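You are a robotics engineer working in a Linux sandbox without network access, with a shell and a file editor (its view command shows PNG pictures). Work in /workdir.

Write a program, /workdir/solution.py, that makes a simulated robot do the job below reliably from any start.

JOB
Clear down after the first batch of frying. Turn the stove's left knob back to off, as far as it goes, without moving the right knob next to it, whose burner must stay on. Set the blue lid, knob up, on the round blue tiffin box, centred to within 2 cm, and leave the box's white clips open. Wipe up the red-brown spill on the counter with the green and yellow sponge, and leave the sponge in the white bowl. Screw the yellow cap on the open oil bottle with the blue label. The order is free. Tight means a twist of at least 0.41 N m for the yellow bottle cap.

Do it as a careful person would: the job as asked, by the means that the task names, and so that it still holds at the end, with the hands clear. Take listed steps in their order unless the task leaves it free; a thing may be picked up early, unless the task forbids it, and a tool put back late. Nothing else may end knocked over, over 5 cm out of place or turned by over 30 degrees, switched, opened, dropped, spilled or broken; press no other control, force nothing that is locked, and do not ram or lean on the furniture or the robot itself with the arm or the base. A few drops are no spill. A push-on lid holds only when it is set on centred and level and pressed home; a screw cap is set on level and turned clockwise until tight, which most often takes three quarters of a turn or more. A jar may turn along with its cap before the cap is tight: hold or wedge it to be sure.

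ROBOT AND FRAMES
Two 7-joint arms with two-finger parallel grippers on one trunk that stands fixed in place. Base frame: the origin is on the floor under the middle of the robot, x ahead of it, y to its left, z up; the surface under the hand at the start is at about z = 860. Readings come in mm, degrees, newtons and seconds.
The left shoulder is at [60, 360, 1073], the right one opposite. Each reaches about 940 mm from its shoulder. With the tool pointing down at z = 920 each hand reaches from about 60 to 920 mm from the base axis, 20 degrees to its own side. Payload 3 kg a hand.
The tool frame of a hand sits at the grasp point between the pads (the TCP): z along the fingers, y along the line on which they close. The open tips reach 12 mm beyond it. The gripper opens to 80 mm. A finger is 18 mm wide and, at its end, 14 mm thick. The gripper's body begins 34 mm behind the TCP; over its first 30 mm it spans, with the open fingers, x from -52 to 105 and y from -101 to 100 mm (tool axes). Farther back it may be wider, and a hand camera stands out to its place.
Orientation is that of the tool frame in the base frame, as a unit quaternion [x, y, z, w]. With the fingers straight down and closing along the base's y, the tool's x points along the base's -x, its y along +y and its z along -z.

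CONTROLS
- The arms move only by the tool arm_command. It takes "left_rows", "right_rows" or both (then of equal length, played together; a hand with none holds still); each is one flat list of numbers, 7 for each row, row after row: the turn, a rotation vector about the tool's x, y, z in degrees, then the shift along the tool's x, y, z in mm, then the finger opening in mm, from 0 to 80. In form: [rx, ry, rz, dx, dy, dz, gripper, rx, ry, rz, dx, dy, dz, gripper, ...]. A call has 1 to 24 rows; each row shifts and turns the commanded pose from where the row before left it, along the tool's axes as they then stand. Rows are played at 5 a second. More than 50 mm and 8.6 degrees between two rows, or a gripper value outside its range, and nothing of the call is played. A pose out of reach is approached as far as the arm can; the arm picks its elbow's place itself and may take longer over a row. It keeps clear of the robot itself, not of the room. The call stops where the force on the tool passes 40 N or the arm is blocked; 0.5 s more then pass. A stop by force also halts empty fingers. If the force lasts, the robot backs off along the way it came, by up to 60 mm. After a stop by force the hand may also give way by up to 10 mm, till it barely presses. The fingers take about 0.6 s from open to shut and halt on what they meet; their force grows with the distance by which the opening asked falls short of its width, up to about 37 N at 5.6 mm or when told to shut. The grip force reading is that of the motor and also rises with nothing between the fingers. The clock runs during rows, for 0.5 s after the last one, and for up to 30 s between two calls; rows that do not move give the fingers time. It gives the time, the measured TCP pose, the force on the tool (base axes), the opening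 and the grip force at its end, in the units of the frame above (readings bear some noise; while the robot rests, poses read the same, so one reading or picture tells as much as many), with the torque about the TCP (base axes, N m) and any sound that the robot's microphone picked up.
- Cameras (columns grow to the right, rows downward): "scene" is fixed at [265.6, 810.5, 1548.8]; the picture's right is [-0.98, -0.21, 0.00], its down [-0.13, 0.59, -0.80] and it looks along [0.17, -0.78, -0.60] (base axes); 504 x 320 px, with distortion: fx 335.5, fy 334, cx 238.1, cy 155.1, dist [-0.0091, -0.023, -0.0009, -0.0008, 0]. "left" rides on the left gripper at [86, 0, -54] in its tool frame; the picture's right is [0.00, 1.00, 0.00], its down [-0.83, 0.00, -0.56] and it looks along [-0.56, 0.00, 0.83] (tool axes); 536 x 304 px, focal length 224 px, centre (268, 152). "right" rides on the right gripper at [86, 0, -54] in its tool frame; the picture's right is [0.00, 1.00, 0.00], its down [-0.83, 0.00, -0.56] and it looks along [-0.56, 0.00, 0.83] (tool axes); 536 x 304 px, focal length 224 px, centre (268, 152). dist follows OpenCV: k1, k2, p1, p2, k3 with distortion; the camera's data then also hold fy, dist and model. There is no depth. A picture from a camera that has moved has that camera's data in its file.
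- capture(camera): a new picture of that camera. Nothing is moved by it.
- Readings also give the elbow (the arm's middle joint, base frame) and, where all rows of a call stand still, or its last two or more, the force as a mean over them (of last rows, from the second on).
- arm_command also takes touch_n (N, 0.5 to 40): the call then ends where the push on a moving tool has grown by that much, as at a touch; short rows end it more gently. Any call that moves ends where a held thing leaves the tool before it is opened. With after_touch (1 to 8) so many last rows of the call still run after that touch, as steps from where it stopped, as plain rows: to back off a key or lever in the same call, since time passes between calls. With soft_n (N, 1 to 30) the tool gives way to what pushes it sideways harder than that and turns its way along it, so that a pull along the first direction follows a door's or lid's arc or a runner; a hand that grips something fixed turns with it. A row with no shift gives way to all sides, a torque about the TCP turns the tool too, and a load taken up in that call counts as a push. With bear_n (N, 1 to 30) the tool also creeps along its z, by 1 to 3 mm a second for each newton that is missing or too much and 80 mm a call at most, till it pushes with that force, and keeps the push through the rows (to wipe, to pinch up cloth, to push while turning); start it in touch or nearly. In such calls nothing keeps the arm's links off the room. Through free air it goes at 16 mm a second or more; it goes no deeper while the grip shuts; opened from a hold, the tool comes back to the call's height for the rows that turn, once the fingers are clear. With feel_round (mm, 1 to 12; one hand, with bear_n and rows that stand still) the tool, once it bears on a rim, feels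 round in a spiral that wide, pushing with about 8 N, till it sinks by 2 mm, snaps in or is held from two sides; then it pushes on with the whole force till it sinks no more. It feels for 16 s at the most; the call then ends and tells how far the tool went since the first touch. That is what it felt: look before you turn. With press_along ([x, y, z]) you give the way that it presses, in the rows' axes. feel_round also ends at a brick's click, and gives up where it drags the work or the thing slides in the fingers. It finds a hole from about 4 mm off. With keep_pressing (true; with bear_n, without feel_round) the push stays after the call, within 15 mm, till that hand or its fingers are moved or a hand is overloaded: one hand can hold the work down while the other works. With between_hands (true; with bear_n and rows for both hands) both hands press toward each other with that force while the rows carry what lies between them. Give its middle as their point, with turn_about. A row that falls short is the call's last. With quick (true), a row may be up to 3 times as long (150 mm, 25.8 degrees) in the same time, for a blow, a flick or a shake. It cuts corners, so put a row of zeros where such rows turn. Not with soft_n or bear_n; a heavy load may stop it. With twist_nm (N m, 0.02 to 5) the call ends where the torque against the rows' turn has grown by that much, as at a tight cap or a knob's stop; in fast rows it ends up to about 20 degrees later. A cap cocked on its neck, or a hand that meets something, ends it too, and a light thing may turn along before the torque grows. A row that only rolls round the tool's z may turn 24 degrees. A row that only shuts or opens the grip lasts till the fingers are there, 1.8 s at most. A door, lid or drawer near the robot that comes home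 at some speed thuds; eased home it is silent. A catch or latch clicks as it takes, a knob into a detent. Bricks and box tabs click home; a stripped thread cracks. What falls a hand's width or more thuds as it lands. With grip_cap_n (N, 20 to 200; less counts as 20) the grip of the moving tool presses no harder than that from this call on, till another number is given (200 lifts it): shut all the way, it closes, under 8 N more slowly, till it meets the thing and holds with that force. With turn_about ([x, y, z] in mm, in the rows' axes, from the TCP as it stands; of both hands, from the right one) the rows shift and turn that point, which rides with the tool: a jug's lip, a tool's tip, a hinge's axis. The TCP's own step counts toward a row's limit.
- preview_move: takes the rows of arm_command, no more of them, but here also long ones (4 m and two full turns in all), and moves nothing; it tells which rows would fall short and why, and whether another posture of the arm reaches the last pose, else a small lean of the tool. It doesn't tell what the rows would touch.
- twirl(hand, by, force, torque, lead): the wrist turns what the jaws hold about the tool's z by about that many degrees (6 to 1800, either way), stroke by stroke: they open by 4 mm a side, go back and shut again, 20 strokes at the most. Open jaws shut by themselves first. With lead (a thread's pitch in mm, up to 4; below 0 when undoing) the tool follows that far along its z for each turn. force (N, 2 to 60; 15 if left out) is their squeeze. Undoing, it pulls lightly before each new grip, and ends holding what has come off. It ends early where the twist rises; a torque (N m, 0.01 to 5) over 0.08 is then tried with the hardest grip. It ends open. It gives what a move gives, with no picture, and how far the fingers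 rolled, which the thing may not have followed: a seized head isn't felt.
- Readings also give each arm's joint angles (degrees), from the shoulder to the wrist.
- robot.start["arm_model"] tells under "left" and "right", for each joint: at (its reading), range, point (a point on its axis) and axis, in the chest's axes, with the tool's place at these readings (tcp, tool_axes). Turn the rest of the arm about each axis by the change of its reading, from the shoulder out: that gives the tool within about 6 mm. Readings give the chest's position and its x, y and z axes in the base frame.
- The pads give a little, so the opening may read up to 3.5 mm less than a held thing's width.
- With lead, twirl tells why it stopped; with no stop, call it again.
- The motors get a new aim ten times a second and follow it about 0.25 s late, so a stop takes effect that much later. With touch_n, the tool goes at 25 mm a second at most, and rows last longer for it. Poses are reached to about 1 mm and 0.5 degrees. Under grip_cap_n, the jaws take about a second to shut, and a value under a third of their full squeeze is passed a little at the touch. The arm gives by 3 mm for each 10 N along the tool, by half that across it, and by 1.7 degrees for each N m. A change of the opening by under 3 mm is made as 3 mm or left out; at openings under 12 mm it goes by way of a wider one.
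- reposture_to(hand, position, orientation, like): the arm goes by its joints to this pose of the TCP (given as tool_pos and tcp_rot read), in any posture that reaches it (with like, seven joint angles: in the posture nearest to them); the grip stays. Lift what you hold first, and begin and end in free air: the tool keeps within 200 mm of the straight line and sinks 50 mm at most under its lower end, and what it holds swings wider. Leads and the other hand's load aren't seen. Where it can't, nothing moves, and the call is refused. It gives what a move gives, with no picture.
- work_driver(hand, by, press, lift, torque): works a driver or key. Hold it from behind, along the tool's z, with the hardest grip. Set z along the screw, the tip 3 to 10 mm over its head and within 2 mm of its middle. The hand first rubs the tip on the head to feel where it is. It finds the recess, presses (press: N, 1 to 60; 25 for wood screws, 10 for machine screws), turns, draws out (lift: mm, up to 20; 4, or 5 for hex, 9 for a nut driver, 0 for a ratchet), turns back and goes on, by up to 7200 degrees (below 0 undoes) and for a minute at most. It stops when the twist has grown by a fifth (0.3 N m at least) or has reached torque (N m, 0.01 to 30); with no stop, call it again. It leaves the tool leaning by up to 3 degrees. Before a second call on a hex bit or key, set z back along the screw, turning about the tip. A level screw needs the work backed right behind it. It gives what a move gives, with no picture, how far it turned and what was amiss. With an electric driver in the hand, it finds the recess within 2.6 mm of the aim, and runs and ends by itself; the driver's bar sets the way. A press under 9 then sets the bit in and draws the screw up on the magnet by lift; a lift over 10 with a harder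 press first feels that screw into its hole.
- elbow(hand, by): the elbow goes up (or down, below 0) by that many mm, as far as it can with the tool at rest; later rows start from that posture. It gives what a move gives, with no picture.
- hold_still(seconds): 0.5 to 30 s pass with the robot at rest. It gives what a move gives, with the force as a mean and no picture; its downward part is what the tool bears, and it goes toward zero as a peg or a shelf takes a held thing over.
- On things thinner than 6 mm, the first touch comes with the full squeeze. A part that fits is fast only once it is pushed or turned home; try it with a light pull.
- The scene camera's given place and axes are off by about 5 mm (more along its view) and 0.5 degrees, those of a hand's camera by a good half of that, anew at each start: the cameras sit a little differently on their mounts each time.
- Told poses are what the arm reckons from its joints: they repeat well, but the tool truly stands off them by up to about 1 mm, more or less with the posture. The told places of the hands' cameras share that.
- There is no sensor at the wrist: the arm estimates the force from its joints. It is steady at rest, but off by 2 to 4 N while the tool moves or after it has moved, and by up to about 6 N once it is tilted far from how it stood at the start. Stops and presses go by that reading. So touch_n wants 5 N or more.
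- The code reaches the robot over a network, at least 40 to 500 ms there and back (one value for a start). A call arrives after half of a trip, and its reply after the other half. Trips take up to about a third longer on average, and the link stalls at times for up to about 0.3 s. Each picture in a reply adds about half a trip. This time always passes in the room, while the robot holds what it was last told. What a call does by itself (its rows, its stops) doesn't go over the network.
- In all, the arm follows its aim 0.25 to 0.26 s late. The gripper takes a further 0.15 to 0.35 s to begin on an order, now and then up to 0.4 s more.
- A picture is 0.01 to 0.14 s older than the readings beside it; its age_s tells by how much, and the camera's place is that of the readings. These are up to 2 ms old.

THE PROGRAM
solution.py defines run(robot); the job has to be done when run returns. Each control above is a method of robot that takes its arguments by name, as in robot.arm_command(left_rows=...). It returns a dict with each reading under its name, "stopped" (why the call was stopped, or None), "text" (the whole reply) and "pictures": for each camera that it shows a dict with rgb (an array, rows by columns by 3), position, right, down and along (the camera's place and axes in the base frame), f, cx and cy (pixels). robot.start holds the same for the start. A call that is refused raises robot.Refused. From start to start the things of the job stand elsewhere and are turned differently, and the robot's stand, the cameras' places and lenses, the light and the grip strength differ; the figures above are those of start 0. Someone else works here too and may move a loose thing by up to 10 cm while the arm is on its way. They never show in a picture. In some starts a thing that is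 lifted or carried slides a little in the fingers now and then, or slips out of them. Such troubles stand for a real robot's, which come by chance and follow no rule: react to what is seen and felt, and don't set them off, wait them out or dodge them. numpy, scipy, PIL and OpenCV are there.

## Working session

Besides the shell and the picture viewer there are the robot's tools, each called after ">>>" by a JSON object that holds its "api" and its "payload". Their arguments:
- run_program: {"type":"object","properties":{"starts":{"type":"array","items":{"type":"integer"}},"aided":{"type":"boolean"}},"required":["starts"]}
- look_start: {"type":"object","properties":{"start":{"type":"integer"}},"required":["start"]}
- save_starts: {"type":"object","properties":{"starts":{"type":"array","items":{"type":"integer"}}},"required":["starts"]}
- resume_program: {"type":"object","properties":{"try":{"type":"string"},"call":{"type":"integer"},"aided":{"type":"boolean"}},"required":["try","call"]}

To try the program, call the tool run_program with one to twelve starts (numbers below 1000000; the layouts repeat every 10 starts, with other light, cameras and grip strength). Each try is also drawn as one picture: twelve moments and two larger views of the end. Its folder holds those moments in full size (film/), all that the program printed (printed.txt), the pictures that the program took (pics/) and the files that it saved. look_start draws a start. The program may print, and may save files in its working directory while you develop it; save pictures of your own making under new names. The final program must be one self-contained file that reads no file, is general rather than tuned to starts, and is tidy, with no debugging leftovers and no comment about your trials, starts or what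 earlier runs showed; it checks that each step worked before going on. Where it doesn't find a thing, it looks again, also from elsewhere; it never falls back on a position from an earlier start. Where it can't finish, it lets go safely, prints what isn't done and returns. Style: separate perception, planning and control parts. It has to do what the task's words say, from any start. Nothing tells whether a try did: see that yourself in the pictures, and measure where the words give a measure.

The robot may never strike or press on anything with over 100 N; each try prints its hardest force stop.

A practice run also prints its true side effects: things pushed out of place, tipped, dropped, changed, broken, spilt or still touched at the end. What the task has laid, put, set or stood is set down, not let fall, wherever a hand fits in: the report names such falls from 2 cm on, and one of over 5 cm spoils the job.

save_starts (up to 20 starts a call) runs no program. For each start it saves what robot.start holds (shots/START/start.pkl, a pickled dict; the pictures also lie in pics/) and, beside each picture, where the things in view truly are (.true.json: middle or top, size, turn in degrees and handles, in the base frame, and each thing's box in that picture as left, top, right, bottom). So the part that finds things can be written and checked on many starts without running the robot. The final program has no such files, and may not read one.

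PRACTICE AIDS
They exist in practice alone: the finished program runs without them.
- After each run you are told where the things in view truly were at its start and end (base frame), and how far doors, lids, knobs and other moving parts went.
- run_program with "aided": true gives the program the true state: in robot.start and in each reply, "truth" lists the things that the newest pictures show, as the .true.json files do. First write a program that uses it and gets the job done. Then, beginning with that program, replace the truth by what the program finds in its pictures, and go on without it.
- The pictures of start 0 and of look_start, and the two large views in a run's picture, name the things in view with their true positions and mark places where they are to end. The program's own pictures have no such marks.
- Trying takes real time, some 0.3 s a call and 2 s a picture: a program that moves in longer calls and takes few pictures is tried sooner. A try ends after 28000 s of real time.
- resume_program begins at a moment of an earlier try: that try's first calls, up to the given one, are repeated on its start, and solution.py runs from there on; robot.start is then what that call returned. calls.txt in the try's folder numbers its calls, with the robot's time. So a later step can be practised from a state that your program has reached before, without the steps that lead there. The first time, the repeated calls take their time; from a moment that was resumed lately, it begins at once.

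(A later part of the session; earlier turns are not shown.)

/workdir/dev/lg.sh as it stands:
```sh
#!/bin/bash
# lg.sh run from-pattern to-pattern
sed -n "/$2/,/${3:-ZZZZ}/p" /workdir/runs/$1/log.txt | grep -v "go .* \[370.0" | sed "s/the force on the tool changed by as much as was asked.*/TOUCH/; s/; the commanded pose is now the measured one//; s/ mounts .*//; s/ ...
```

```bash
cd /workdir; cat src/60_steps.py
```

```text
# ======================================================================================
# The job: its steps
# ======================================================================================

CAP_TORQUE, CAP_LEAD = 0.65, 3.5
WIPING_FORCE, FEW_STAINS = 6.0, 12
ATTEMPTS = 7


def find_knob(worker, arm):
    """Looks along the back of the counter for the stove's panel. Gives the views that show it."""
    scene, views = worker.scene, []
    for x, y in ((690, 200), (690, 40), (620, -100), (740, 120), (600, 330)):
        plan = worker.planner.reach(arm, Pose(np.array([x, y, scene.counter + CRUISE]), facing(0, 25)))
        if plan:
            worker.go(arm, plan)
            views.append(arm.view())
            scene.knob = find_left_knob(views[-3:], scene.counter) if len(views) > 1 else None
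            if scene.knob is not None:
                return views[-3:]
    raise Trouble("the stove's knobs are not to be seen")


def sweep_bar(arm, knob, R, angle):
    """Feels for the front of the bar, then gets a fingertip behind its upper end and pushes that over and down.
    Tells whether the knob came up against its stop."""
    def place(ahead, right, up):
        return knob_pose(knob, R, arm.opening, ahead, right, up)

    arm.settle(place(-14, 0, 0), step=12)
    if not arm.touch(place(10, 0, 0), 0.6):
        return False
    front = arm.pose.p[0] - place(0, 0, 0).p[0]
    behind_bar = 17.5 * heading(175 - angle)
    arm.move(place(front - 5, 0, 0), step=5)
    arm.settle(place(front - 5, *behind_bar), step=8)
    stopped = False
    if not (arm.touch(place(front + 3.5, *behind_bar), 2, force=10) or arm.touch(place(front + 3.5, 15, 10), 2.5, force=18)):
        end = place(front + 3.5, 15, -12)
        stopped = arm.touch(end, 1.0, force=14) or distance(arm.pose.p, end.p) > 4
    arm.move(shifted(arm.aim, 4 * Z), shifted(arm.aim, 8 * Z - 18 * X), step=4)
    return stopped


def turn_knob_off(worker):
    scene, arm = worker.scene, worker.arms[0]
    worker.survey()
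    views = find_knob(worker, arm)
    plan, gap = worker.planner.knob(arm, scene.knob)
    worker.go(arm, plan)
    arm.grip(gap)
    before = plan.poses[1]
    arm.move(before, step=25)
    arm.way_out, at_stop = before, False
    for attempt in range(4):
        view = arm.view()
        knob = find_left_knob([views[0], views[-1], view, view], scene.counter, scene.knob)
        if knob is None:
            raise Trouble("the knobs do not show from close by")
        scene.knob = knob
        angle = bar_angle(view, knob)
        if at_stop and abs(angle - BAR_AT_OFF) < 7:
            return
        if attempt < 3:
            at_stop = sweep_bar(arm, knob, before.R, angle)
            arm.move(before, step=15)
    raise Trouble("the knob's bar does not point to off")


def stains_in(scene, views):
    """The stains in the view that shows most of the spill's place; None if none shows enough of it."""
    stains, shown = max((find_stains(view, scene.spill, scene.counter, scene.things.values()) for view in views),
                        key=lambda seen: seen[1])
    return stains if shown > 0.7 else None


def rub(arm, middle, laps, lowest):
    """Dabs, so that the liquid is soaked up rather than pushed about, then rubs round.
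    The sponge creeps up in the fingers as it is pressed on, so they are kept from going under lowest."""
    def press(shifts):
        bearing_down = {"bear_n": WIPING_FORCE} if arm.pose.p[2] > lowest + 1.5 else {}
        arm.play([Pose(at(middle.p + shift, max(arm.aim.p[2], lowest)), middle.R) for shift in shifts], 12, **bearing_down)

    for dab in dabbing(middle.R):
        arm.move(Pose(at(arm.aim.p, middle.p[2] + 8), middle.R), shifted(middle, dab + 8 * Z), step=12)
        if arm.touch(shifted(middle, dab - 2 * Z), 2.5, force=10) and arm.pose.p[2] > middle.p[2] + 4:
            raise Trouble("the sponge met something above the counter")
        press([dab] * 8)
    for lap in np.array_split(laps, 4):
        press(lap)
    arm.load = slid(arm.load, max(middle.p[2] - 3 - arm.pose.p[2], 0))
    arm.move(Pose(at(middle.p, arm.aim.p[2]), middle.R), shifted(middle, 45 * Z), step=15)


def wipe_spill(worker):
    scene, planner = worker.scene, worker.planner
    untouched = scene.spill is None
    if untouched:
        scene.spill = worker.search(lambda views: find_spill(views, scene.counter, scene.things.values()), "spill")
    stains = worker.search(lambda views: stains_in(scene, views), "spill")
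    if untouched and len(stains) < 100:
        stains = scene.spill + 35 * np.array([heading(a) for a in range(0, 360, 10)])
    worker.locate("sponge")
    worker.locate("bowl")
    arm = len(stains) >= FEW_STAINS and planner.wiper(worker.arms, stains)
    lowest = scene.counter + 15
    for _ in range(5):
        if len(stains) < FEW_STAINS:
            return
        worker.fetch(arm, "sponge")
        worker.recognise([arm.other.view()])
        plan = planner.wipe(arm, stains)
        worker.go(arm, plan)
        middle = shifted(plan.poses[0], -45 * Z)
        if middle.p[2] < lowest + 4:
            raise Trouble("the sponge has slid up in the fingers")
        rub(arm, middle, rubbing(stains, middle.R)[1], lowest)
        above = planner.overhead(load_pose(arm.load, at(scene.spill, scene.counter), middle.R), 15)
        arm.move(Pose(at(middle.p, above.p[2]), middle.R), shifted(above, -25 * above.R[:, 0]))
        stains = stains_in(scene, [arm.view()])
        if stains is None:
            stains = worker.search(lambda views: stains_in(scene, views), "spill")
    raise Trouble("stains are left on the counter")


def stow_sponge(worker):
    scene, planner = worker.scene, worker.planner
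    views = [] if any(arm.load for arm in worker.arms) else worker.survey()
    arm = nearest(worker.arms, worker.locate("bowl").p)
    if not views or not lies_in_bowl(views[worker.arms.index(arm)], scene.things["bowl"]):
        worker.fetch(arm, "sponge")
        pose = worker.bring(arm, "bowl", lambda bowl: planner.put_in_bowl(arm, bowl))
        arm.move(shifted(pose, 25 * Z), step=15)
        if arm.touch(pose, 2.5) and arm.pose.p[2] > pose.p[2] + 14:
            raise Trouble("the sponge met something above its place in the bowl")
        worker.let_go(arm)
        del scene.things["sponge"]
        arm.move(shifted(arm.aim, 80 * Z))
        if not lies_in_bowl(arm.view(), scene.things["bowl"]):
            raise Trouble("the sponge is not in the bowl")
    scene.put_away("sponge")


def seat_cap(worker, arm, bottle):
    """Sets the held cap on the neck, feeling round for it if it lands on the rim."""
    across, along = arm.other.pose.R.T[1:] * (1, 1, 0)
    for aside in (0 * along, 4.5 * along, -4.5 * along, 4.5 * across, -4.5 * across):
        worker.check_load(arm)
        seated = load_pose(arm.load, bottle.p + CAP_SEAT * Z + aside, arm.aim.R)
        arm.settle(shifted(seated, 22 * Z), step=10)
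        if arm.touch(shifted(seated, -8 * Z), 1.0):
            if arm.pose.p[2] > seated.p[2] + 4.5:
                arm.stay(4, bear_n=10, feel_round=6)
            if arm.pose.p[2] < seated.p[2] + 4.5:
                return
        arm.move(Pose(at(arm.aim.p, seated.p[2] + 40), arm.aim.R), step=8)
    raise Trouble("the cap does not go onto the neck")


def screw_cap_on(worker):
    scene, planner = worker.scene, worker.planner
    worker.survey()
    holder, arm = worker.arms
    if planner.hold_bottle(holder, worker.locate("bottle")) is None:
        holder, arm = arm, holder
    worker.fetch(arm, "cap")
    worker.rest(arm)
    holder.opening = 80
    pose = worker.approach(holder, "bottle", lambda bottle: planner.hold_bottle(holder, bottle))
    if pose is None:
        raise Trouble("there is no clear way to hold the bottle")
    bottle = scene.things["bottle"]
    holder.move(pose, step=8)
    holder.grip(0)
    if not 50 < holder.gap < 76:
        raise Trouble("the fingers closed without the bottle")
    holder.park()
    worker.go(arm, planner.put(arm, bottle.p + NECK_TOP * Z, ("bottle",), hover=40))
    seat_cap(worker, arm, bottle)
    cap = arm.pose.p + arm.pose.R @ arm.load.offset
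    arm.release(48)
    arm.settle(Pose(cap + GRIPS["cap"].height * Z, arm.aim.R), step=3)
    total, tight = 0.0, False
    for _ in range(3):
        rolled, tight = arm.twirl(720, CAP_LEAD, CAP_TORQUE)
        total += rolled
        if tight:
            break
    arm.grip(60)
    arm.move(shifted(arm.aim, 60 * Z), step=15)
    holder.grip(80)
    if not tight or total < 180:
        raise Trouble("the cap did not screw down")
    scene.put_away("cap")


def close_box(worker):
    scene, planner = worker.scene, worker.planner
    worker.survey()
    arm = nearest(worker.arms, worker.locate("box").p)
    # The lid hides the box from the hand that carries it, so the box is measured first.
    worker.go(arm, planner.view_over(arm, scene.things["box"]))
    worker.look(arm, "box")
    seat = scene.things["box"].p + LID_SEAT * Z
    worker.fetch(arm, "lid", upright=False)
    worker.go(arm, planner.put(arm, seat, ("box",), hover=110))
    worker.recognise([arm.other.view()])
    if distance(scene.things["box"].p[:2], seat[:2]) > 12:
        raise Trouble("the box has been moved")
    worker.check_load(arm)
    high = worker.lower(arm, load_pose(arm.load, seat, arm.aim.R))
    if high is None or high > 9:
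        raise Trouble("the lid does not meet the box where it should")
    worker.let_go(arm)
    arm.move(shifted(arm.aim, 50 * Z))
    seen = worker.look(arm, "lid")
    if not seen or distance(seen.thing.p, seat) > 9:
        raise Trouble("the lid does not sit in the middle of the box")


STEPS = [("calibrate the hand cameras", Worker.calibrate_cameras),
         ("turn the left knob off", turn_knob_off),
         ("wipe up the spill", wipe_spill),
         ("leave the sponge in the bowl", stow_sponge),
         ("screw the cap on the oil bottle", screw_cap_on),
         ("set the lid on the box", close_box)]


def run(robot):
    worker = Worker(robot)
    for what, step in STEPS:
        for _ in range(ATTEMPTS):
            try:
                step(worker)
            except Trouble as trouble:
                print(f"Trying to {what}: {trouble}.")
                worker.make_safe()
            else:
                print(f"Done: {what}.")
                break
        else:
            print(f"NOT DONE: {what}.")
    worker.make_safe()
```

>>> {"api": "run_program", "payload": {"starts": [5,7,4,6,8,9], "aided": true}}

```text
start 5: the program ran to its end; ended at 493 s after 195 calls; force stops 0; side effects: none; picture: runs/023_start5/film.png
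truly, at the start (base frame, mm): left stove knob middle [934.0, 55.0, 906.0], turned to 90.0 degrees (shut 0.0, open 170.0); tiffin lid middle [309.0, 357.0, 879.0], turned 19.0 degrees; blue tiffin box middle [668.0, 266.0, 903.0], turned -76.0 degrees; sponge middle [365.0, 98.0, 876.0]; mixing bowl top [317.0, -397.0, 868.0], turned -38.0 degrees; blue oil bottle middle [314.0, -169.0, 961.0], turned -83.0 degrees; right stove knob middle [934.0, -35.0, 906.0], turned to 90.0 degrees (shut 0.0, open 170.0); front tiffin clip middle [572.0, 294.0, 906.0], turned to 100.0 degrees (shut 0.0, open 100.0); side tiffin clip middle [698.0, 171.0, 906.0], turned to 100.0 degrees (shut 0.0, open 100.0); kadai pan middle [674.0, -190.0, 908.0], turned -90.0 degrees; mustard cup middle [602.0, -351.0, 885.0], turned -90.0 degrees; back tiffin clip middle [730.0, 344.0, 906.0], turned to 100.0 degrees (shut 0.0, open 100.0); cumin cup middle [562.0, -400.0, 885.0], turned -90.0 degrees; coriander cup middle [663.0, -361.0, 885.0], turned -90.0 degrees; chilli cup middle [624.0, -409.0, 885.0], turned -90.0 degrees; spice spoon middle [687.0, -431.0, 907.0], turned -110.0 degrees
truly, at the end (base frame, mm): left stove knob middle [934.0, 55.0, 906.0], turned to 0.0 degrees (shut 0.0, open 170.0); tiffin lid middle [669.0, 266.0, 960.0], turned 24.0 degrees; blue tiffin box middle [668.0, 266.0, 903.0], turned -76.0 degrees; sponge middle [316.0, -397.0, 900.0]; mixing bowl top [317.0, -397.0, 868.0], turned -38.0 degrees; blue oil bottle middle [314.0, -168.0, 961.0], turned -78.0 degrees; right stove knob middle [934.0, -35.0, 906.0], turned to 90.0 degrees (shut 0.0, open 170.0); yellow bottle cap middle [314.0, -168.0, 1057.0], turned -88.0 degrees; cereal bowl middle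 [317.0, -397.0, 894.0], turned -38.0 degrees; front tiffin clip middle [572.0, 294.0, 906.0], turned to 100.0 degrees (shut 0.0, open 100.0)
truly, parts that move: left stove knob turns from 0 (shut) to 170 (open) degrees: 90 at the start, -0 to 90 on the way, 0 at the end; right stove knob turns from 0 (shut) to 170 (open) degrees: 90 at the start, 90 to 90 on the way, 90 at the end; front tiffin clip turns from 0 (shut) to 100 (open) degrees: 100 at the start, 100 to 100 on the way, 100 at the end; side tiffin clip turns from 0 (shut) to 100 (open) degrees: 100 at the start, 100 to 100 on the way, 100 at the end; back tiffin clip turns from 0 (shut) to 100 (open) degrees: 100 at the start, 100 to 100 on the way, 100 at the end; left counter cupboard door turns from 0 (shut) to 108 (open) degrees: 0 at the start, 0 to 0 on the way, 0 at the end; top counter unit drawer slides from 0 (shut) to 475 (open) mm: 0 at the start, 0 to 0 on the way, 0 at the end
Done: calibrate the hand cameras.
Done: turn the left knob off.
Done: wipe up the spill.
Done: leave the sponge in the bowl.
Done: screw the cap on the oil bottle.
Done: set the lid on the box.
calls 195 cpu 78

start 7: the program ran to its end; ended at 515 s after 218 calls; force stops 0; side effects: none; picture: runs/023_start7/film.png
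truly, at the start (base frame, mm): left stove knob middle [934.0, 105.0, 906.0], turned to 90.0 degrees (shut 0.0, open 170.0); tiffin lid middle [385.0, 274.0, 879.0], turned 87.0 degrees; blue tiffin box middle [599.0, 272.0, 903.0], turned 19.0 degrees; sponge middle [311.0, 110.0, 876.0]; mixing bowl top [318.0, -315.0, 868.0], turned -141.0 degrees; blue oil bottle middle [358.0, -104.0, 961.0], turned -94.0 degrees; right stove knob middle [934.0, 15.0, 906.0], turned to 90.0 degrees (shut 0.0, open 170.0); back tiffin clip middle [515.0, 326.0, 906.0], turned to 100.0 degrees (shut 0.0, open 100.0); front tiffin clip middle [580.0, 174.0, 906.0], turned to 100.0 degrees (shut 0.0, open 100.0); side tiffin clip middle [691.0, 311.0, 906.0], turned to 100.0 degrees (shut 0.0, open 100.0); mustard cup middle [602.0, -301.0, 885.0], turned -90.0 degrees; cumin cup middle [563.0, -349.0, 885.0], turned -90.0 degrees; kadai pan middle [674.0, -140.0, 908.0], turned -90.0 degrees; cereal bowl middle [318.0, -315.0, 894.0], turned -141.0 degrees
truly, at the end (base frame, mm): tiffin lid middle [602.0, 270.0, 960.0], turned 85.0 degrees; blue tiffin box middle [599.0, 272.0, 903.0], turned 19.0 degrees; sponge middle [318.0, -317.0, 901.0]; mixing bowl top [318.0, -315.0, 868.0], turned -141.0 degrees; blue oil bottle middle [359.0, -106.0, 961.0], turned -102.0 degrees; right stove knob middle [934.0, 15.0, 906.0], turned to 90.0 degrees (shut 0.0, open 170.0); yellow bottle cap middle [359.0, -106.0, 1057.0], turned -114.0 degrees; cereal bowl middle [318.0, -315.0, 894.0], turned -141.0 degrees; back tiffin clip middle [515.0, 326.0, 906.0], turned to 100.0 degrees (shut 0.0, open 100.0)
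truly, parts that move: left stove knob turns from 0 (shut) to 170 (open) degrees: 90 at the start, -0 to 90 on the way, 0.2 at the end; right stove knob turns from 0 (shut) to 170 (open) degrees: 90 at the start, 90 to 90 on the way, 90 at the end; back tiffin clip turns from 0 (shut) to 100 (open) degrees: 100 at the start, 100 to 100 on the way, 100 at the end; front tiffin clip turns from 0 (shut) to 100 (open) degrees: 100 at the start, 100 to 100 on the way, 100 at the end; side tiffin clip turns from 0 (shut) to 100 (open) degrees: 100 at the start, 100 to 100 on the way, 100 at the end; left counter cupboard door turns from 0 (shut) to 108 (open) degrees: 0 at the start, 0 to 0 on the way, 0 at the end; top counter unit drawer slides from 0 (shut) to 475 (open) mm: 0 at the start, 0 to 0 on the way, 0 at the end
Done: calibrate the hand cameras.
Trying to turn the left knob off: the left hand was stopped short: out of reach.
Done: turn the left knob off.
Done: wipe up the spill.
Done: leave the sponge in the bowl.
Done: screw the cap on the oil bottle.
Done: set the lid on the box.
calls 218 cpu 74

start 4: the program ran to its end; ended at 385 s after 215 calls; force stops 0; side effects: none; picture: runs/023_start4/film.png
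truly, at the start (base frame, mm): left stove knob middle [934.0, 5.0, 906.0], turned to 90.0 degrees (shut 0.0, open 170.0); tiffin lid middle [349.0, 285.0, 879.0], turned -93.0 degrees; blue tiffin box middle [568.0, 132.0, 903.0], turned -3.0 degrees; sponge middle [275.0, 72.0, 876.0]; blue oil bottle middle [454.0, -218.0, 961.0], turned -115.0 degrees; right stove knob middle [934.0, -85.0, 906.0], turned to 90.0 degrees (shut 0.0, open 170.0); kadai pan middle [674.0, -240.0, 908.0], turned -90.0 degrees; mustard cup middle [602.0, -401.0, 885.0], turned -90.0 degrees; back tiffin clip middle [512.0, 214.0, 906.0], turned to 100.0 degrees (shut 0.0, open 100.0); coriander cup middle [663.0, -411.0, 885.0], turned -90.0 degrees; cumin cup middle [563.0, -449.0, 885.0], turned -90.0 degrees; cereal bowl middle [397.0, -372.0, 894.0], turned 93.0 degrees; chilli cup middle [624.0, -459.0, 885.0], turned -90.0 degrees; spice spoon middle [687.0, -481.0, 907.0], turned -110.0 degrees; round spice box middle [624.0, -459.0, 890.0], turned -90.0 degrees; salt jar lid middle [879.0, -256.0, 967.0], turned -90.0 degrees
truly, at the end (base frame, mm): left stove knob middle [934.0, 5.0, 906.0], turned to -0.0 degrees (shut 0.0, open 170.0); tiffin lid middle [568.0, 132.0, 960.0], turned -91.0 degrees; blue tiffin box middle [568.0, 132.0, 903.0], turned -3.0 degrees; sponge middle [397.0, -371.0, 900.0]; mixing bowl top [397.0, -372.0, 868.0], turned 93.0 degrees; blue oil bottle middle [454.0, -218.0, 961.0], turned -120.0 degrees; right stove knob middle [934.0, -85.0, 906.0], turned to 90.0 degrees (shut 0.0, open 170.0); yellow bottle cap middle [454.0, -218.0, 1057.0], turned -75.0 degrees; cereal bowl middle [397.0, -372.0, 894.0], turned 93.0 degrees; back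 tiffin clip middle [512.0, 214.0, 906.0], turned to 100.0 degrees (shut 0.0, open 100.0)
truly, parts that move: left stove knob turns from 0 (shut) to 170 (open) degrees: 90 at the start, -0 to 90 on the way, -0 at the end; right stove knob turns from 0 (shut) to 170 (open) degrees: 90 at the start, 90 to 90 on the way, 90 at the end; back tiffin clip turns from 0 (shut) to 100 (open) degrees: 100 at the start, 100 to 100 on the way, 100 at the end; front tiffin clip turns from 0 (shut) to 100 (open) degrees: 100 at the start, 100 to 100 on the way, 100 at the end; side tiffin clip turns from 0 (shut) to 100 (open) degrees: 100 at the start, 100 to 100 on the way, 100 at the end; left counter cupboard door turns from 0 (shut) to 108 (open) degrees: 0 at the start, 0 to 0 on the way, 0 at the end; top counter unit drawer slides from 0 (shut) to 475 (open) mm: 0 at the start, 0 to 0 on the way, 0 at the end
Done: calibrate the hand cameras.
Done: turn the left knob off.
Done: wipe up the spill.
Done: leave the sponge in the bowl.
Done: screw the cap on the oil bottle.
Trying to set the lid on the box: the lid slipped out of the left hand.
Done: set the lid on the box.
calls 215 cpu 46

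start 6: the program ran to its end; ended at 365 s after 190 calls; force stops 0; side effects: none; picture: runs/023_start6/film.png
truly, at the start (base frame, mm): left stove knob middle [934.0, 105.0, 906.0], turned to 90.0 degrees (shut 0.0, open 170.0); tiffin lid middle [314.0, 291.0, 879.0], turned -148.0 degrees; blue tiffin box middle [515.0, 253.0, 903.0], turned 20.0 degrees; sponge middle [320.0, 96.0, 876.0]; blue oil bottle middle [475.0, -112.0, 961.0], turned -87.0 degrees; right stove knob middle [934.0, 15.0, 906.0], turned to 90.0 degrees (shut 0.0, open 170.0); front tiffin clip middle [498.0, 155.0, 906.0], turned to 100.0 degrees (shut 0.0, open 100.0); back tiffin clip middle [430.0, 305.0, 906.0], turned to 100.0 degrees (shut 0.0, open 100.0); side tiffin clip middle [606.0, 294.0, 906.0], turned to 100.0 degrees (shut 0.0, open 100.0); kadai pan middle [674.0, -140.0, 908.0], turned -90.0 degrees; mustard cup middle [602.0, -301.0, 885.0], turned -90.0 degrees; spice spoon middle [687.0, -381.0, 907.0], turned -110.0 degrees; coriander cup middle [663.0, -311.0, 885.0], turned -90.0 degrees; salt jar lid middle [879.0, -156.0, 967.0], turned -90.0 degrees; cumin cup middle [562.0, -350.0, 885.0], turned -90.0 degrees; chilli cup middle [624.0, -359.0, 885.0], turned -90.0 degrees
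truly, at the end (base frame, mm): left stove knob middle [934.0, 105.0, 906.0], turned to 0.0 degrees (shut 0.0, open 170.0); tiffin lid middle [516.0, 254.0, 960.0], turned -148.0 degrees; blue tiffin box middle [515.0, 253.0, 903.0], turned 20.0 degrees; sponge middle [351.0, -353.0, 901.0]; mixing bowl top [353.0, -352.0, 868.0], turned -15.0 degrees; blue oil bottle middle [475.0, -112.0, 961.0], turned -86.0 degrees; right stove knob middle [934.0, 15.0, 906.0], turned to 90.0 degrees (shut 0.0, open 170.0); yellow bottle cap middle [475.0, -112.0, 1057.0], turned -84.0 degrees; back tiffin clip middle [430.0, 305.0, 906.0], turned to 100.0 degrees (shut 0.0, open 100.0); cereal bowl middle [353.0, -352.0, 894.0], turned -15.0 degrees; front tiffin clip middle [498.0, 155.0, 906.0], turned to 100.0 degrees (shut 0.0, open 100.0)
truly, parts that move: left stove knob turns from 0 (shut) to 170 (open) degrees: 90 at the start, -0 to 90 on the way, 0 at the end; right stove knob turns from 0 (shut) to 170 (open) degrees: 90 at the start, 90 to 90 on the way, 90 at the end; front tiffin clip turns from 0 (shut) to 100 (open) degrees: 100 at the start, 100 to 100 on the way, 100 at the end; back tiffin clip turns from 0 (shut) to 100 (open) degrees: 100 at the start, 100 to 100 on the way, 100 at the end; side tiffin clip turns from 0 (shut) to 100 (open) degrees: 100 at the start, 100 to 100 on the way, 100 at the end; left counter cupboard door turns from 0 (shut) to 108 (open) degrees: 0 at the start, 0 to 0 on the way, 0 at the end; top counter unit drawer slides from 0 (shut) to 475 (open) mm: 0 at the start, 0 to 0 on the way, 0 at the end
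Done: calibrate the hand cameras.
Done: turn the left knob off.
Done: wipe up the spill.
Done: leave the sponge in the bowl.
Done: screw the cap on the oil bottle.
Done: set the lid on the box.
calls 190 cpu 46

start 8: the program ran to its end; ended at 706 s after 384 calls; force stops 0; side effects: sponge was laid on the spill, not wiped over it; picture: runs/023_start8/film.png
truly, at the start (base frame, mm): left stove knob middle [934.0, 105.0, 906.0], turned to 90.0 degrees (shut 0.0, open 170.0); tiffin lid middle [401.0, 318.0, 879.0], turned 81.0 degrees; blue tiffin box middle [658.0, 301.0, 903.0], turned -18.0 degrees; sponge middle [306.0, 165.0, 876.0]; mixing bowl top [416.0, -320.0, 868.0], turned 95.0 degrees; blue oil bottle middle [400.0, -71.0, 961.0], turned -170.0 degrees; right stove knob middle [934.0, 15.0, 906.0], turned to 90.0 degrees (shut 0.0, open 170.0); kadai pan middle [674.0, -140.0, 908.0], turned -90.0 degrees; salt jar lid middle [879.0, -156.0, 967.0], turned -90.0 degrees; spice spoon middle [687.0, -381.0, 907.0], turned -110.0 degrees; coriander cup middle [663.0, -311.0, 885.0], turned -90.0 degrees; back tiffin clip middle [624.0, 395.0, 906.0], turned to 100.0 degrees (shut 0.0, open 100.0); mustard cup middle [602.0, -301.0, 885.0], turned -90.0 degrees; chilli cup middle [624.0, -359.0, 885.0], turned -90.0 degrees; front tiffin clip middle [584.0, 234.0, 906.0], turned to 100.0 degrees (shut 0.0, open 100.0); turmeric cup middle [685.0, -369.0, 885.0], turned -90.0 degrees
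truly, at the end (base frame, mm): left stove knob middle [934.0, 105.0, 906.0], turned to -0.0 degrees (shut 0.0, open 170.0); tiffin lid middle [660.0, 299.0, 963.0], turned 81.0 degrees; blue tiffin box middle [658.0, 301.0, 903.0], turned -18.0 degrees; sponge middle [417.0, -320.0, 901.0]; mixing bowl top [416.0, -320.0, 868.0], turned 95.0 degrees; blue oil bottle middle [400.0, -71.0, 961.0], turned -167.0 degrees; right stove knob middle [934.0, 15.0, 906.0], turned to 90.0 degrees (shut 0.0, open 170.0); yellow bottle cap middle [400.0, -71.0, 1057.0], turned -92.0 degrees; cereal bowl middle [416.0, -320.0, 894.0], turned 95.0 degrees; front tiffin clip middle [584.0, 234.0, 906.0], turned to 100.0 degrees (shut 0.0, open 100.0)
truly, parts that move: left stove knob turns from 0 (shut) to 170 (open) degrees: 90 at the start, -0 to 90 on the way, -0 at the end; right stove knob turns from 0 (shut) to 170 (open) degrees: 90 at the start, 90 to 90 on the way, 90 at the end; back tiffin clip turns from 0 (shut) to 100 (open) degrees: 100 at the start, 100 to 100 on the way, 100 at the end; front tiffin clip turns from 0 (shut) to 100 (open) degrees: 100 at the start, 100 to 100 on the way, 100 at the end; side tiffin clip turns from 0 (shut) to 100 (open) degrees: 100 at the start, 100 to 100 on the way, 100 at the end; left counter cupboard door turns from 0 (shut) to 108 (open) degrees: 0 at the start, 0 to 0 on the way, 0 at the end
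Done: calibrate the hand cameras.
Done: turn the left knob off.
Trying to wipe up the spill: the left hand has no clear way there.
Trying to wipe up the spill: the spill is not to be seen.
Trying to wipe up the spill: the left hand has no clear way there.
Trying to wipe up the spill: the spill is not to be seen.
Trying to wipe up the spill: the left hand has no clear way there.
Trying to wipe up the spill: the spill is not to be seen.
Trying to wipe up the spill: the left hand has no clear way there.
NOT DONE: wipe up the spill.
Done: leave the sponge in the bowl.
Done: screw the cap on the oil bottle.
Done: set the lid on the box.
calls 384 cpu 117

start 9: the program ran to its end; ended at 431 s after 213 calls; force stops 0; side effects: none; picture: runs/023_start9/film.png
truly, at the start (base frame, mm): left stove knob middle [934.0, 105.0, 906.0], turned to 90.0 degrees (shut 0.0, open 170.0); tiffin lid middle [441.0, 279.0, 879.0], turned -94.0 degrees; blue tiffin box middle [428.0, 489.0, 903.0], turned 39.0 degrees; sponge middle [364.0, 93.0, 876.0]; blue oil bottle middle [451.0, -49.0, 961.0], turned 92.0 degrees; right stove knob middle [934.0, 15.0, 906.0], turned to 90.0 degrees (shut 0.0, open 170.0); front tiffin clip middle [444.0, 391.0, 906.0], turned to 100.0 degrees (shut 0.0, open 100.0); kadai pan middle [674.0, -140.0, 908.0], turned -90.0 degrees; cereal bowl middle [330.0, -183.0, 894.0], turned -83.0 degrees; mustard cup middle [602.0, -301.0, 885.0], turned -90.0 degrees; cumin cup middle [562.0, -350.0, 885.0], turned -90.0 degrees; side tiffin clip middle [501.0, 557.0, 906.0], turned to 100.0 degrees (shut 0.0, open 100.0); coriander cup middle [663.0, -311.0, 885.0], turned -90.0 degrees; back tiffin clip middle [331.0, 511.0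, 906.0], turned to 100.0 degrees (shut 0.0, open 100.0); yellow bottle cap middle [320.0, -30.0, 868.0], turned -90.0 degrees; chilli cup middle [624.0, -359.0, 885.0], turned -90.0 degrees
truly, at the end (base frame, mm): left stove knob middle [934.0, 105.0, 906.0], turned to -0.0 degrees (shut 0.0, open 170.0); tiffin lid middle [429.0, 489.0, 960.0], turned -84.0 degrees; blue tiffin box middle [428.0, 489.0, 903.0], turned 39.0 degrees; sponge middle [330.0, -183.0, 900.0]; mixing bowl top [330.0, -183.0, 868.0], turned -83.0 degrees; blue oil bottle middle [450.0, -49.0, 961.0], turned 92.0 degrees; right stove knob middle [934.0, 15.0, 906.0], turned to 90.0 degrees (shut 0.0, open 170.0); yellow bottle cap middle [450.0, -49.0, 1057.0], turned -48.0 degrees; front tiffin clip middle [444.0, 391.0, 906.0], turned to 100.0 degrees (shut 0.0, open 100.0); cereal bowl middle [330.0, -183.0, 894.0], turned -83.0 degrees; back tiffin clip middle [331.0, 511.0, 906.0], turned to 100.0 degrees (shut 0.0, open 100.0)
truly, parts that move: left stove knob turns from 0 (shut) to 170 (open) degrees: 90 at the start, -0 to 90 on the way, -0 at the end; right stove knob turns from 0 (shut) to 170 (open) degrees: 90 at the start, 90 to 90 on the way, 90 at the end; front tiffin clip turns from 0 (shut) to 100 (open) degrees: 100 at the start, 100 to 100 on the way, 100 at the end; side tiffin clip turns from 0 (shut) to 100 (open) degrees: 100 at the start, 100 to 100 on the way, 100 at the end; back tiffin clip turns from 0 (shut) to 100 (open) degrees: 100 at the start, 100 to 100 on the way, 100 at the end; left counter cupboard door turns from 0 (shut) to 108 (open) degrees: 0 at the start, 0 to 0 on the way, 0 at the end; top counter unit drawer slides from 0 (shut)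 to 475 (open) mm: 0 at the start, 0 to 0 on the way, 0 at the end
Done: calibrate the hand cameras.
Done: turn the left knob off.
Done: wipe up the spill.
Done: leave the sponge in the bowl.
Done: screw the cap on the oil bottle.
Done: set the lid on the box.
calls 213 cpu 40
```

```bash
cd /workdir; W=190 dev/lg.sh 023_start8 "= wipe" "= leave" | head -90; echo; W=200 dev/lg.sh 023_start7 "= turn" "= wipe" | head -60
```

```text
===== wipe up the spill after call 56
57 t106 l n1  [810.6,141.7,971] gap 79.9 0.1 F [3,-0,-1] q [29,36,-16,96,-12,12,31] 
58 t107 l n4  [811.1,141.3,1126.8] gap 79.9 0.1 F [2,0,-0] q [28,25,-13,89,-10,30,25] 
59 t110 repos l n0  [369.5,309.9,1291] gap 79.9 0.1 F [2,-0,-1] q [7,-32,0,115,1,108,8] 
60 shot 22 left
61 shot 23 right
   note box [657.5,301.4,861.3] 108 err [-0.5,0.4,1.3]
   note lid [401.8,316.9,861.3] 0 err [0.8,-1.1,1.3]
   note bottle [400,-71.1,861.3] 0 err [0,-0.1,1.3]
   note cap [320.3,-30.9,861.3] 0 err [0.3,-0.9,1.3]
   note sponge [308,163.3,861.3] 150 err [2,-1.7,1.3]
   note bowl [417.3,-318.9,861.3] 0 err [1.3,1.1,1.3]
   find_spill [966.28321678 608.38461538]
62 shot 24 left
63 shot 25 right
   note box [657.6,301.3,861.3] 108 err [-0.4,0.3,1.3]
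   note lid [401.9,317,861.3] 0 err [0.9,-1,1.3]
   note bottle [400.1,-71.3,861.3] 0 err [0.1,-0.3,1.3]
   note cap [320.3,-30.8,861.3] 0 err [0.3,-0.8,1.3]
   note sponge [307.8,163.5,861.3] -29 err [1.8,-1.5,1.3]
   note bowl [417.3,-318.9,861.3] 0 err [1.3,1.1,1.3]
   find_stains (2645,[986.3,610.7],0.7)
   find_stains (0,'',0.0)
   go left merit 22 [308.5,163.1,886.2] yaw -29 tilt 12 [37,-32,0,140,1,84,7]
64 t125 repos l n0  [322.5,154.7,1126] gap 79.9 0.1 F [1,0,-1] q [37,-32,0,140,1,84,7] 
65 shot 26 left
   note sponge [307.7,163.2,861.3] -30 err [1.7,-1.8,1.3]
66 t128 l n7  [322.3,155.2,965] gap 79.9 0.0 F [0,-0,-0] q [36,-21,0,156,2,57,6] 
67 t129 l n1  [323.6,154.6,963.8] gap 79.9 0.0 F [1,1,-1] q [36,-21,0,156,2,56,6] 
68 shot 27 left
   note sponge [306.6,163.7,861.3] -30 err [0.6,-1.3,1.3]
69 t131 l n2  [313.4,159.7,917.8] gap 79.9 0.1 F [1,-1,0] q [36,-17,0,161,2,47,6] 
70 shot 28 left
   note sponge [305.7,163.9,861.3] -30 err [-0.3,-1.1,1.3]
71 t133 l n1  [312.5,159.3,916.6] gap 79.9 0.0 F [2,-0,0] q [36,-17,0,161,2,47,6] 
72 t134 l n1  [312.9,161,918.2] gap 79.9 0.2 F [1,-0,-0] q [36,-17,0,160,2,48,6] 
73 t136 l n8 {'touch_n': 10} [306.7,164.8,887.2] gap 79.9 0.1 F [1,-0,0] q [36,-13,1,163,2,42,5] 
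74 t140 l n1 {'grip_cap_n': 25} [307.6,163.9,888.6] gap 34.0 8.7 F [0,-1,2] q [36,-13,1,163,2,42,5] stopped in row 1 (left hand): the held thing left the tool
75 t141 l n4  [315.1,159.4,932.1] gap 32.9 8.8 F [0,2,0] q [36,-19,1,159,2,51,5] 
   go left merit 28 [352.4,168.2,888.6] yaw -30 tilt 12 [31,-13,1,155,1,50,2]
76 t143 l n4  [352.3,168.1,928.4] gap 32.9 8.5 F [0,-2,1] q [33,-13,0,155,0,50,2] 
77 t144 l n2  [352.3,168,902.3] gap 32.9 8.3 F [1,-0,1] q [33,-9,0,156,0,45,2] 
78 t148 l n16 {'touch_n': 6.0} [352.6,168.3,886] gap 33.3 10.0 F [1,-0,5] q [33,-7,0,157,0,42,2] stopped in row 14 (left hand): TOUCH
79 t149 l n1 {'grip_cap_n': 200.0} [352.3,167.8,886.1] gap 72.2 0.0 F [-0,-0,1] q [33,-7,0,157,0,42,2] 
80 t151 l n4  [362.8,161.6,943.6] gap 72.2 0.0 F [-1,0,-1] q [33,-13,0,152,0,53,2] 
   go left merit 28 [351.3,169.1,885.3] yaw -30 tilt 0 [33,-38,0,146,0,72,3]
81 t152 l n5  [362.7,162.2,1125.2] gap 79.9 0.0 F [-0,-0,-0] q [32,-27,0,136,0,83,2] 
82 t154 repos l n0  [351.4,169.3,1126.9] gap 79.9 0.1 F [1,-0,1] q [32,-38,0,146,0,72,2] 
83 shot 29 left
   note sponge [351.8,167.9,861.3] -30 err [-0.2,-0.1,1.3]
84 t157 l n7  [351.8,167.7,965.8] gap 79.9 0.0 F [-1,0,1] q [31,-25,1,162,1,43,2] 
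85 shot 30 left
   note sponge [351.6,167.8,861.3] -30 err [-0.4,-0.2,1.3]
86 t159 l n2  [352,167.9,917.4] gap 79.9 0.1 F [1,-0,1] q [31,-18,2,164,0,33,2] 
87 shot 31 left
   note sponge [351.6,167.2,861.3] -31 err [-0.4,-0.8,1.3]
88 t161 l n1  [352.1,167.8,917.6] gap 79.9 0.1 F [1,-0,1] q [31,-18,2,164,0,33,2] 
89 t163 l n8 {'touch_n': 10} [352.1,167.3,885.6] gap 79.9 0.0 F [2,0,0] q [31,-11,2,165,0,26,3] 
90 t167 l n1 {'grip_cap_n': 25} [352.5,166.9,887.3] gap 34.4 9.1 F [1,-0,2] q [31,-12,2,165,0,26,3] stopped in row 1 (left hand): the held thing left the tool
91 t168 l n4  [351.8,167.2,900.4] gap 25.5 14.4 F [1,-0,0] q [31,-14,2,165,0,29,3] stopped in row 2 (left hand): the held thing left the tool
92 t169 l n3  [352,166.9,931.7] gap 32.9 9.2 F [1,-0,0] q [31,-20,2,164,1,36,2] 
93 shot 32 right
TROUBLE the left hand has no clear way there
94 t179 r n1 {'grip_cap_n': 200.0} [369.7,-309.7,1291.7] gap 79.9 0.0 F [-3,-0,0] q [7,-32,0,115,1,108,7] 
   go left merit 28 [351.8,168.5,887.3] yaw -30 tilt 0 [31,-19,2,164,1,35,2]
95 t181 l n3  [351.5,168.5,927.6] gap 32.9 8.6 F [2,-0,0] q [31,-20,2,164,1,35,2] 
96 t182 l n2  [351.4,168.2,901.5] gap 32.9 9.2 F [1,-1,-0] q [31,-15,2,165,1,29,2] 
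97 t185 l n16 {'touch_n': 6.0} [352,168.2,885.9] gap 33.3 9.7 F [2,-0,3] q [30,-12,2,165,0,26,3] stopped in row 14 (left hand): TOUCH
98 t186 l n1 {'grip_cap_n': 200.0} [351.8,168.4,884.7] gap 72.2 0.1 F [2,-0,0] q [30,-11,2,165,0,26,3] 
99 t188 l n4  [351.3,169.1,944.9] gap 72.2 0.1 F [1,0,-1] q [31,-23,2,163,1,39,2] 
100 t190 l n5  [351,169.9,1125.7] gap 72.2 0.0 F [2,-0,0] q [30,-38,2,146,1,71,2] 
101 t192 repos l n0  [369.7,310.7,1291.4] gap 72.2 0.0 F [2,0,1] q [7,-32,0,115,2,108,8] 
===== wipe up the spill after call 101
102 shot 33 left
103 shot 34 right
   note box [658,301.1,861.3] 108 err [-0,0.1,1.3]
   note lid [402.2,317,861.3] 0 err [1.2,-1,1.3]
   note bottle [400.2,-71.4,861.3] 0 err [0.2,-0.4,1.3]
   note cap [320.2,-31,861.3] 0 err [0.2,-1,1.3]
   note sponge [351.6,168.3,861.3] -30 err [0.6,-0.7,1.3]
   note bowl [417.2,-319,861.3] 0 err [1.2,1,1.3]
   find_stains (1484,[1005.5,602.3],0.45)
   find_stains (0,'',0.0)
   go left merit 28 [330,60,1201.3] yaw 0 tilt 12 [43,-22,0,121,8,89,43]
104 t196 repos l n0  [329.6,59.5,1201.1] gap 72.2 0.1 F [2,1,0] q [41,-22,1,121,8,89,42] 
105 shot 35 left
106 t198 repos l n0  [369.8,310.4,1291.2] gap 72.2 0.1 F [0,1,0] q [7,-32,0,115,2,108,8] 
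   find_stains (1484,[1005.5,602.3],0.45)
   find_stains (0,'',0.0)
   find_stains (0,'',0.0)

===== turn the left knob off after call 34
35 shot 16 left
36 shot 17 right
   note box [600.5,271,860.5] 24 err [1.5,-1,0.5]
   note lid [386.1,272.6,860.5] 0 err [1.1,-1.4,0.5]
   note bottle [357.9,-106.9,860.5] 0 err [-0.1,-2.9,0.5]
   note cap [319.6,-32.9,860.5] 0 err [-0.4,-2.9,0.5]
   note sponge [310.9,110.4,860.5] 79 err [-0.1,0.4,0.5]
   note bowl [316.8,-314.6,860.5] 0 err [-1.2,0.4,0.5]
   go left merit 28 [690,200,1125.5] yaw 0 tilt 25 [15,4,0,112,-10,38,21]
37 t76 repos l n0  [690.1,199.9,1125.7] gap 80.0 0.1 F [-1,-1,0] q [11,4,3,112,-10,39,22] 
38 shot 18 left
   go left merit 28 [690,40,1125.5] yaw 0 tilt 25 [28,15,0,97,-16,46,38]
39 t79 repos l n0  [689.9,41,1125.6] gap 80.0 0.0 F [-0,0,-1] q [28,15,0,97,-16,46,38] 
40 shot 19 left
   match_panel (0.7,array([950.        ,104.        ,904.51865684]))
   match_panel (0.67,array([944.        ,105.        ,908.51865684]))
   go left merit 28 [908.3,136,908.4] yaw 0 tilt 42 [29,25,-15,94,-16,20,31]
41 t84 repos l n0  [808.7,141.8,1106.2] gap 80.0 0.0 F [-2,-0,1] q [29,25,-14,95,-16,21,31] 
42 t85 l n1 {'grip_cap_n': 200.0} [808.8,142,1106.1] gap 80.0 0.0 F [-2,-0,1] q [29,25,-14,95,-16,21,31] 
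43 t87 l n6  [808.9,141.6,971.5] gap 80.0 0.1 F [0,0,1] q [31,36,-19,98,-19,6,38] 
44 shot 20 left
   match_panel (0.69,array([943.        ,105.5       ,909.51865684]))
   bar_angle 31.5
45 t91 l n9  [887.9,153.2,912.8] gap 80.0 0.1 F [0,-1,3] q [21,54,-11,75,-15,11,32] 
46 t92 l n1  [890.2,151.7,912.7] gap 80.0 0.0 F [-0,-0,2] q [21,54,-11,74,-15,11,32] 
47 t98 l n24 {'touch_n': 6.0} [903.5,152.4,911.5] gap 80.0 0.2 F [-0,-1,1] q [20,57,-10,69,-14,13,30] 
48 t100 l n16 {'touch_n': 6.0} [904.7,152,911.3] gap 80.0 0.0 F [0,-0,1] q [19,57,-9,68,-14,14,30] stopped in row 6 (left hand): TOUCH
49 t102 l n2  [899.6,152.5,912.7] gap 80.0 0.1 F [1,-0,0] q [20,56,-10,70,-14,13,31] 
50 t103 l n3  [899.7,167,923.2] gap 80.0 0.0 F [-0,-0,-0] q [19,54,-9,72,-14,12,29] 
51 t105 l n5 {'touch_n': 10} [908.5,166.2,923.7] gap 80.0 0.1 F [1,-0,-0] q [18,56,-9,68,-14,14,29] 
52 t109 l n12 {'touch_n': 18} [908.3,137.7,923.4] gap 80.0 0.0 F [0,0,1] q [21,58,-10,65,-14,16,31] 
53 t114 l n22 {'touch_n': 14} [906.4,136.4,910] gap 80.0 0.1 F [-3,-2,13] q [21,59,-10,66,-14,13,32] 
54 t116 l n6  [889.1,137.4,909.1] gap 80.0 0.1 F [1,0,0] q [23,55,-12,73,-15,11,34] 
TROUBLE the left hand was stopped short: out of reach
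55 t117 r n1 {'grip_cap_n': 200.0} [369.7,-310.4,1292.8] gap 80.0 0.0 F [-0,-1,-0] q [7,-32,0,115,1,109,8] 
56 t118 l n1 {'grip_cap_n': 200.0} [889.3,137.4,909.4] gap 80.0 0.1 F [1,0,0] q [23,55,-12,73,-15,12,34] 
57 t120 l n7  [809.4,143.3,971.8] gap 80.0 0.0 F [0,0,-1] q [31,36,-19,98,-18,6,38] 
58 t122 l n4  [810,142.5,1126.2] gap 80.0 0.1 F [0,0,-0] q [29,24,-14,93,-15,23,29] 
59 t125 repos l n0  [369.8,310.5,1290.5] gap 80.0 0.0 F [-1,0,-0] q [7,-32,0,115,1,108,8] 
===== turn the left knob off after call 59
60 shot 21 left
61 shot 22 right
   note box [601.1,271.1,860.5] 24 err [2.1,-0.9,0.5]
   note lid [386.3,272.5,860.5] 0 err [1.3,-1.5,0.5]
   note bottle [357.8,-106.6,860.5] 0 err [-0.2,-2.6,0.5]
   note cap [319.8,-32.6,860.5] 0 err [-0.2,-2.6,0.5]
   note sponge [310.8,110.5,860.5] 80 err [-0.2,0.5,0.5]
   note bowl [316.9,-314.4,860.5] 0 err [-1.1,0.6,0.5]
   go left merit 28 [690,200,1125.5] yaw 0 tilt 25 [15,4,0,112,-10,38,21]
62 t131 repos l n0  [689.8,200.1,1126.3] gap 80.0 0.0 F [1,1,0] q [11,4,3,112,-10,39,22] 
63 shot 23 left
   go left merit 28 [690,40,1125.5] yaw 0 tilt 25 [28,15,0,97,-16,46,38]
64 t134 repos l n0  [690.3,39.4,1126.1] gap 80.0 0.1 F [-0,-2,0] q [28,15,0,97,-16,46,38] 
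65 shot 24 left
   match_panel (0.68,array([945.        ,104.        ,908.51865684]))
   match_panel (0.65,array([944.        ,105.        ,909.01865684]))
   go left merit 28 [908.3,136,908.9] yaw 0 tilt 42 [29,25,-15,94,-16,20,31]
66 t138 repos l n0  [809,141.2,1104.7] gap 80.0 0.1 F [1,-1,1] q [29,25,-15,95,-16,20,31] 
67 t139 l n1 {'grip_cap_n': 200.0} [809.5,141.6,1105.7] gap 80.0 0.0 F [1,-1,1] q [29,25,-14,94,-16,21,31] 
```

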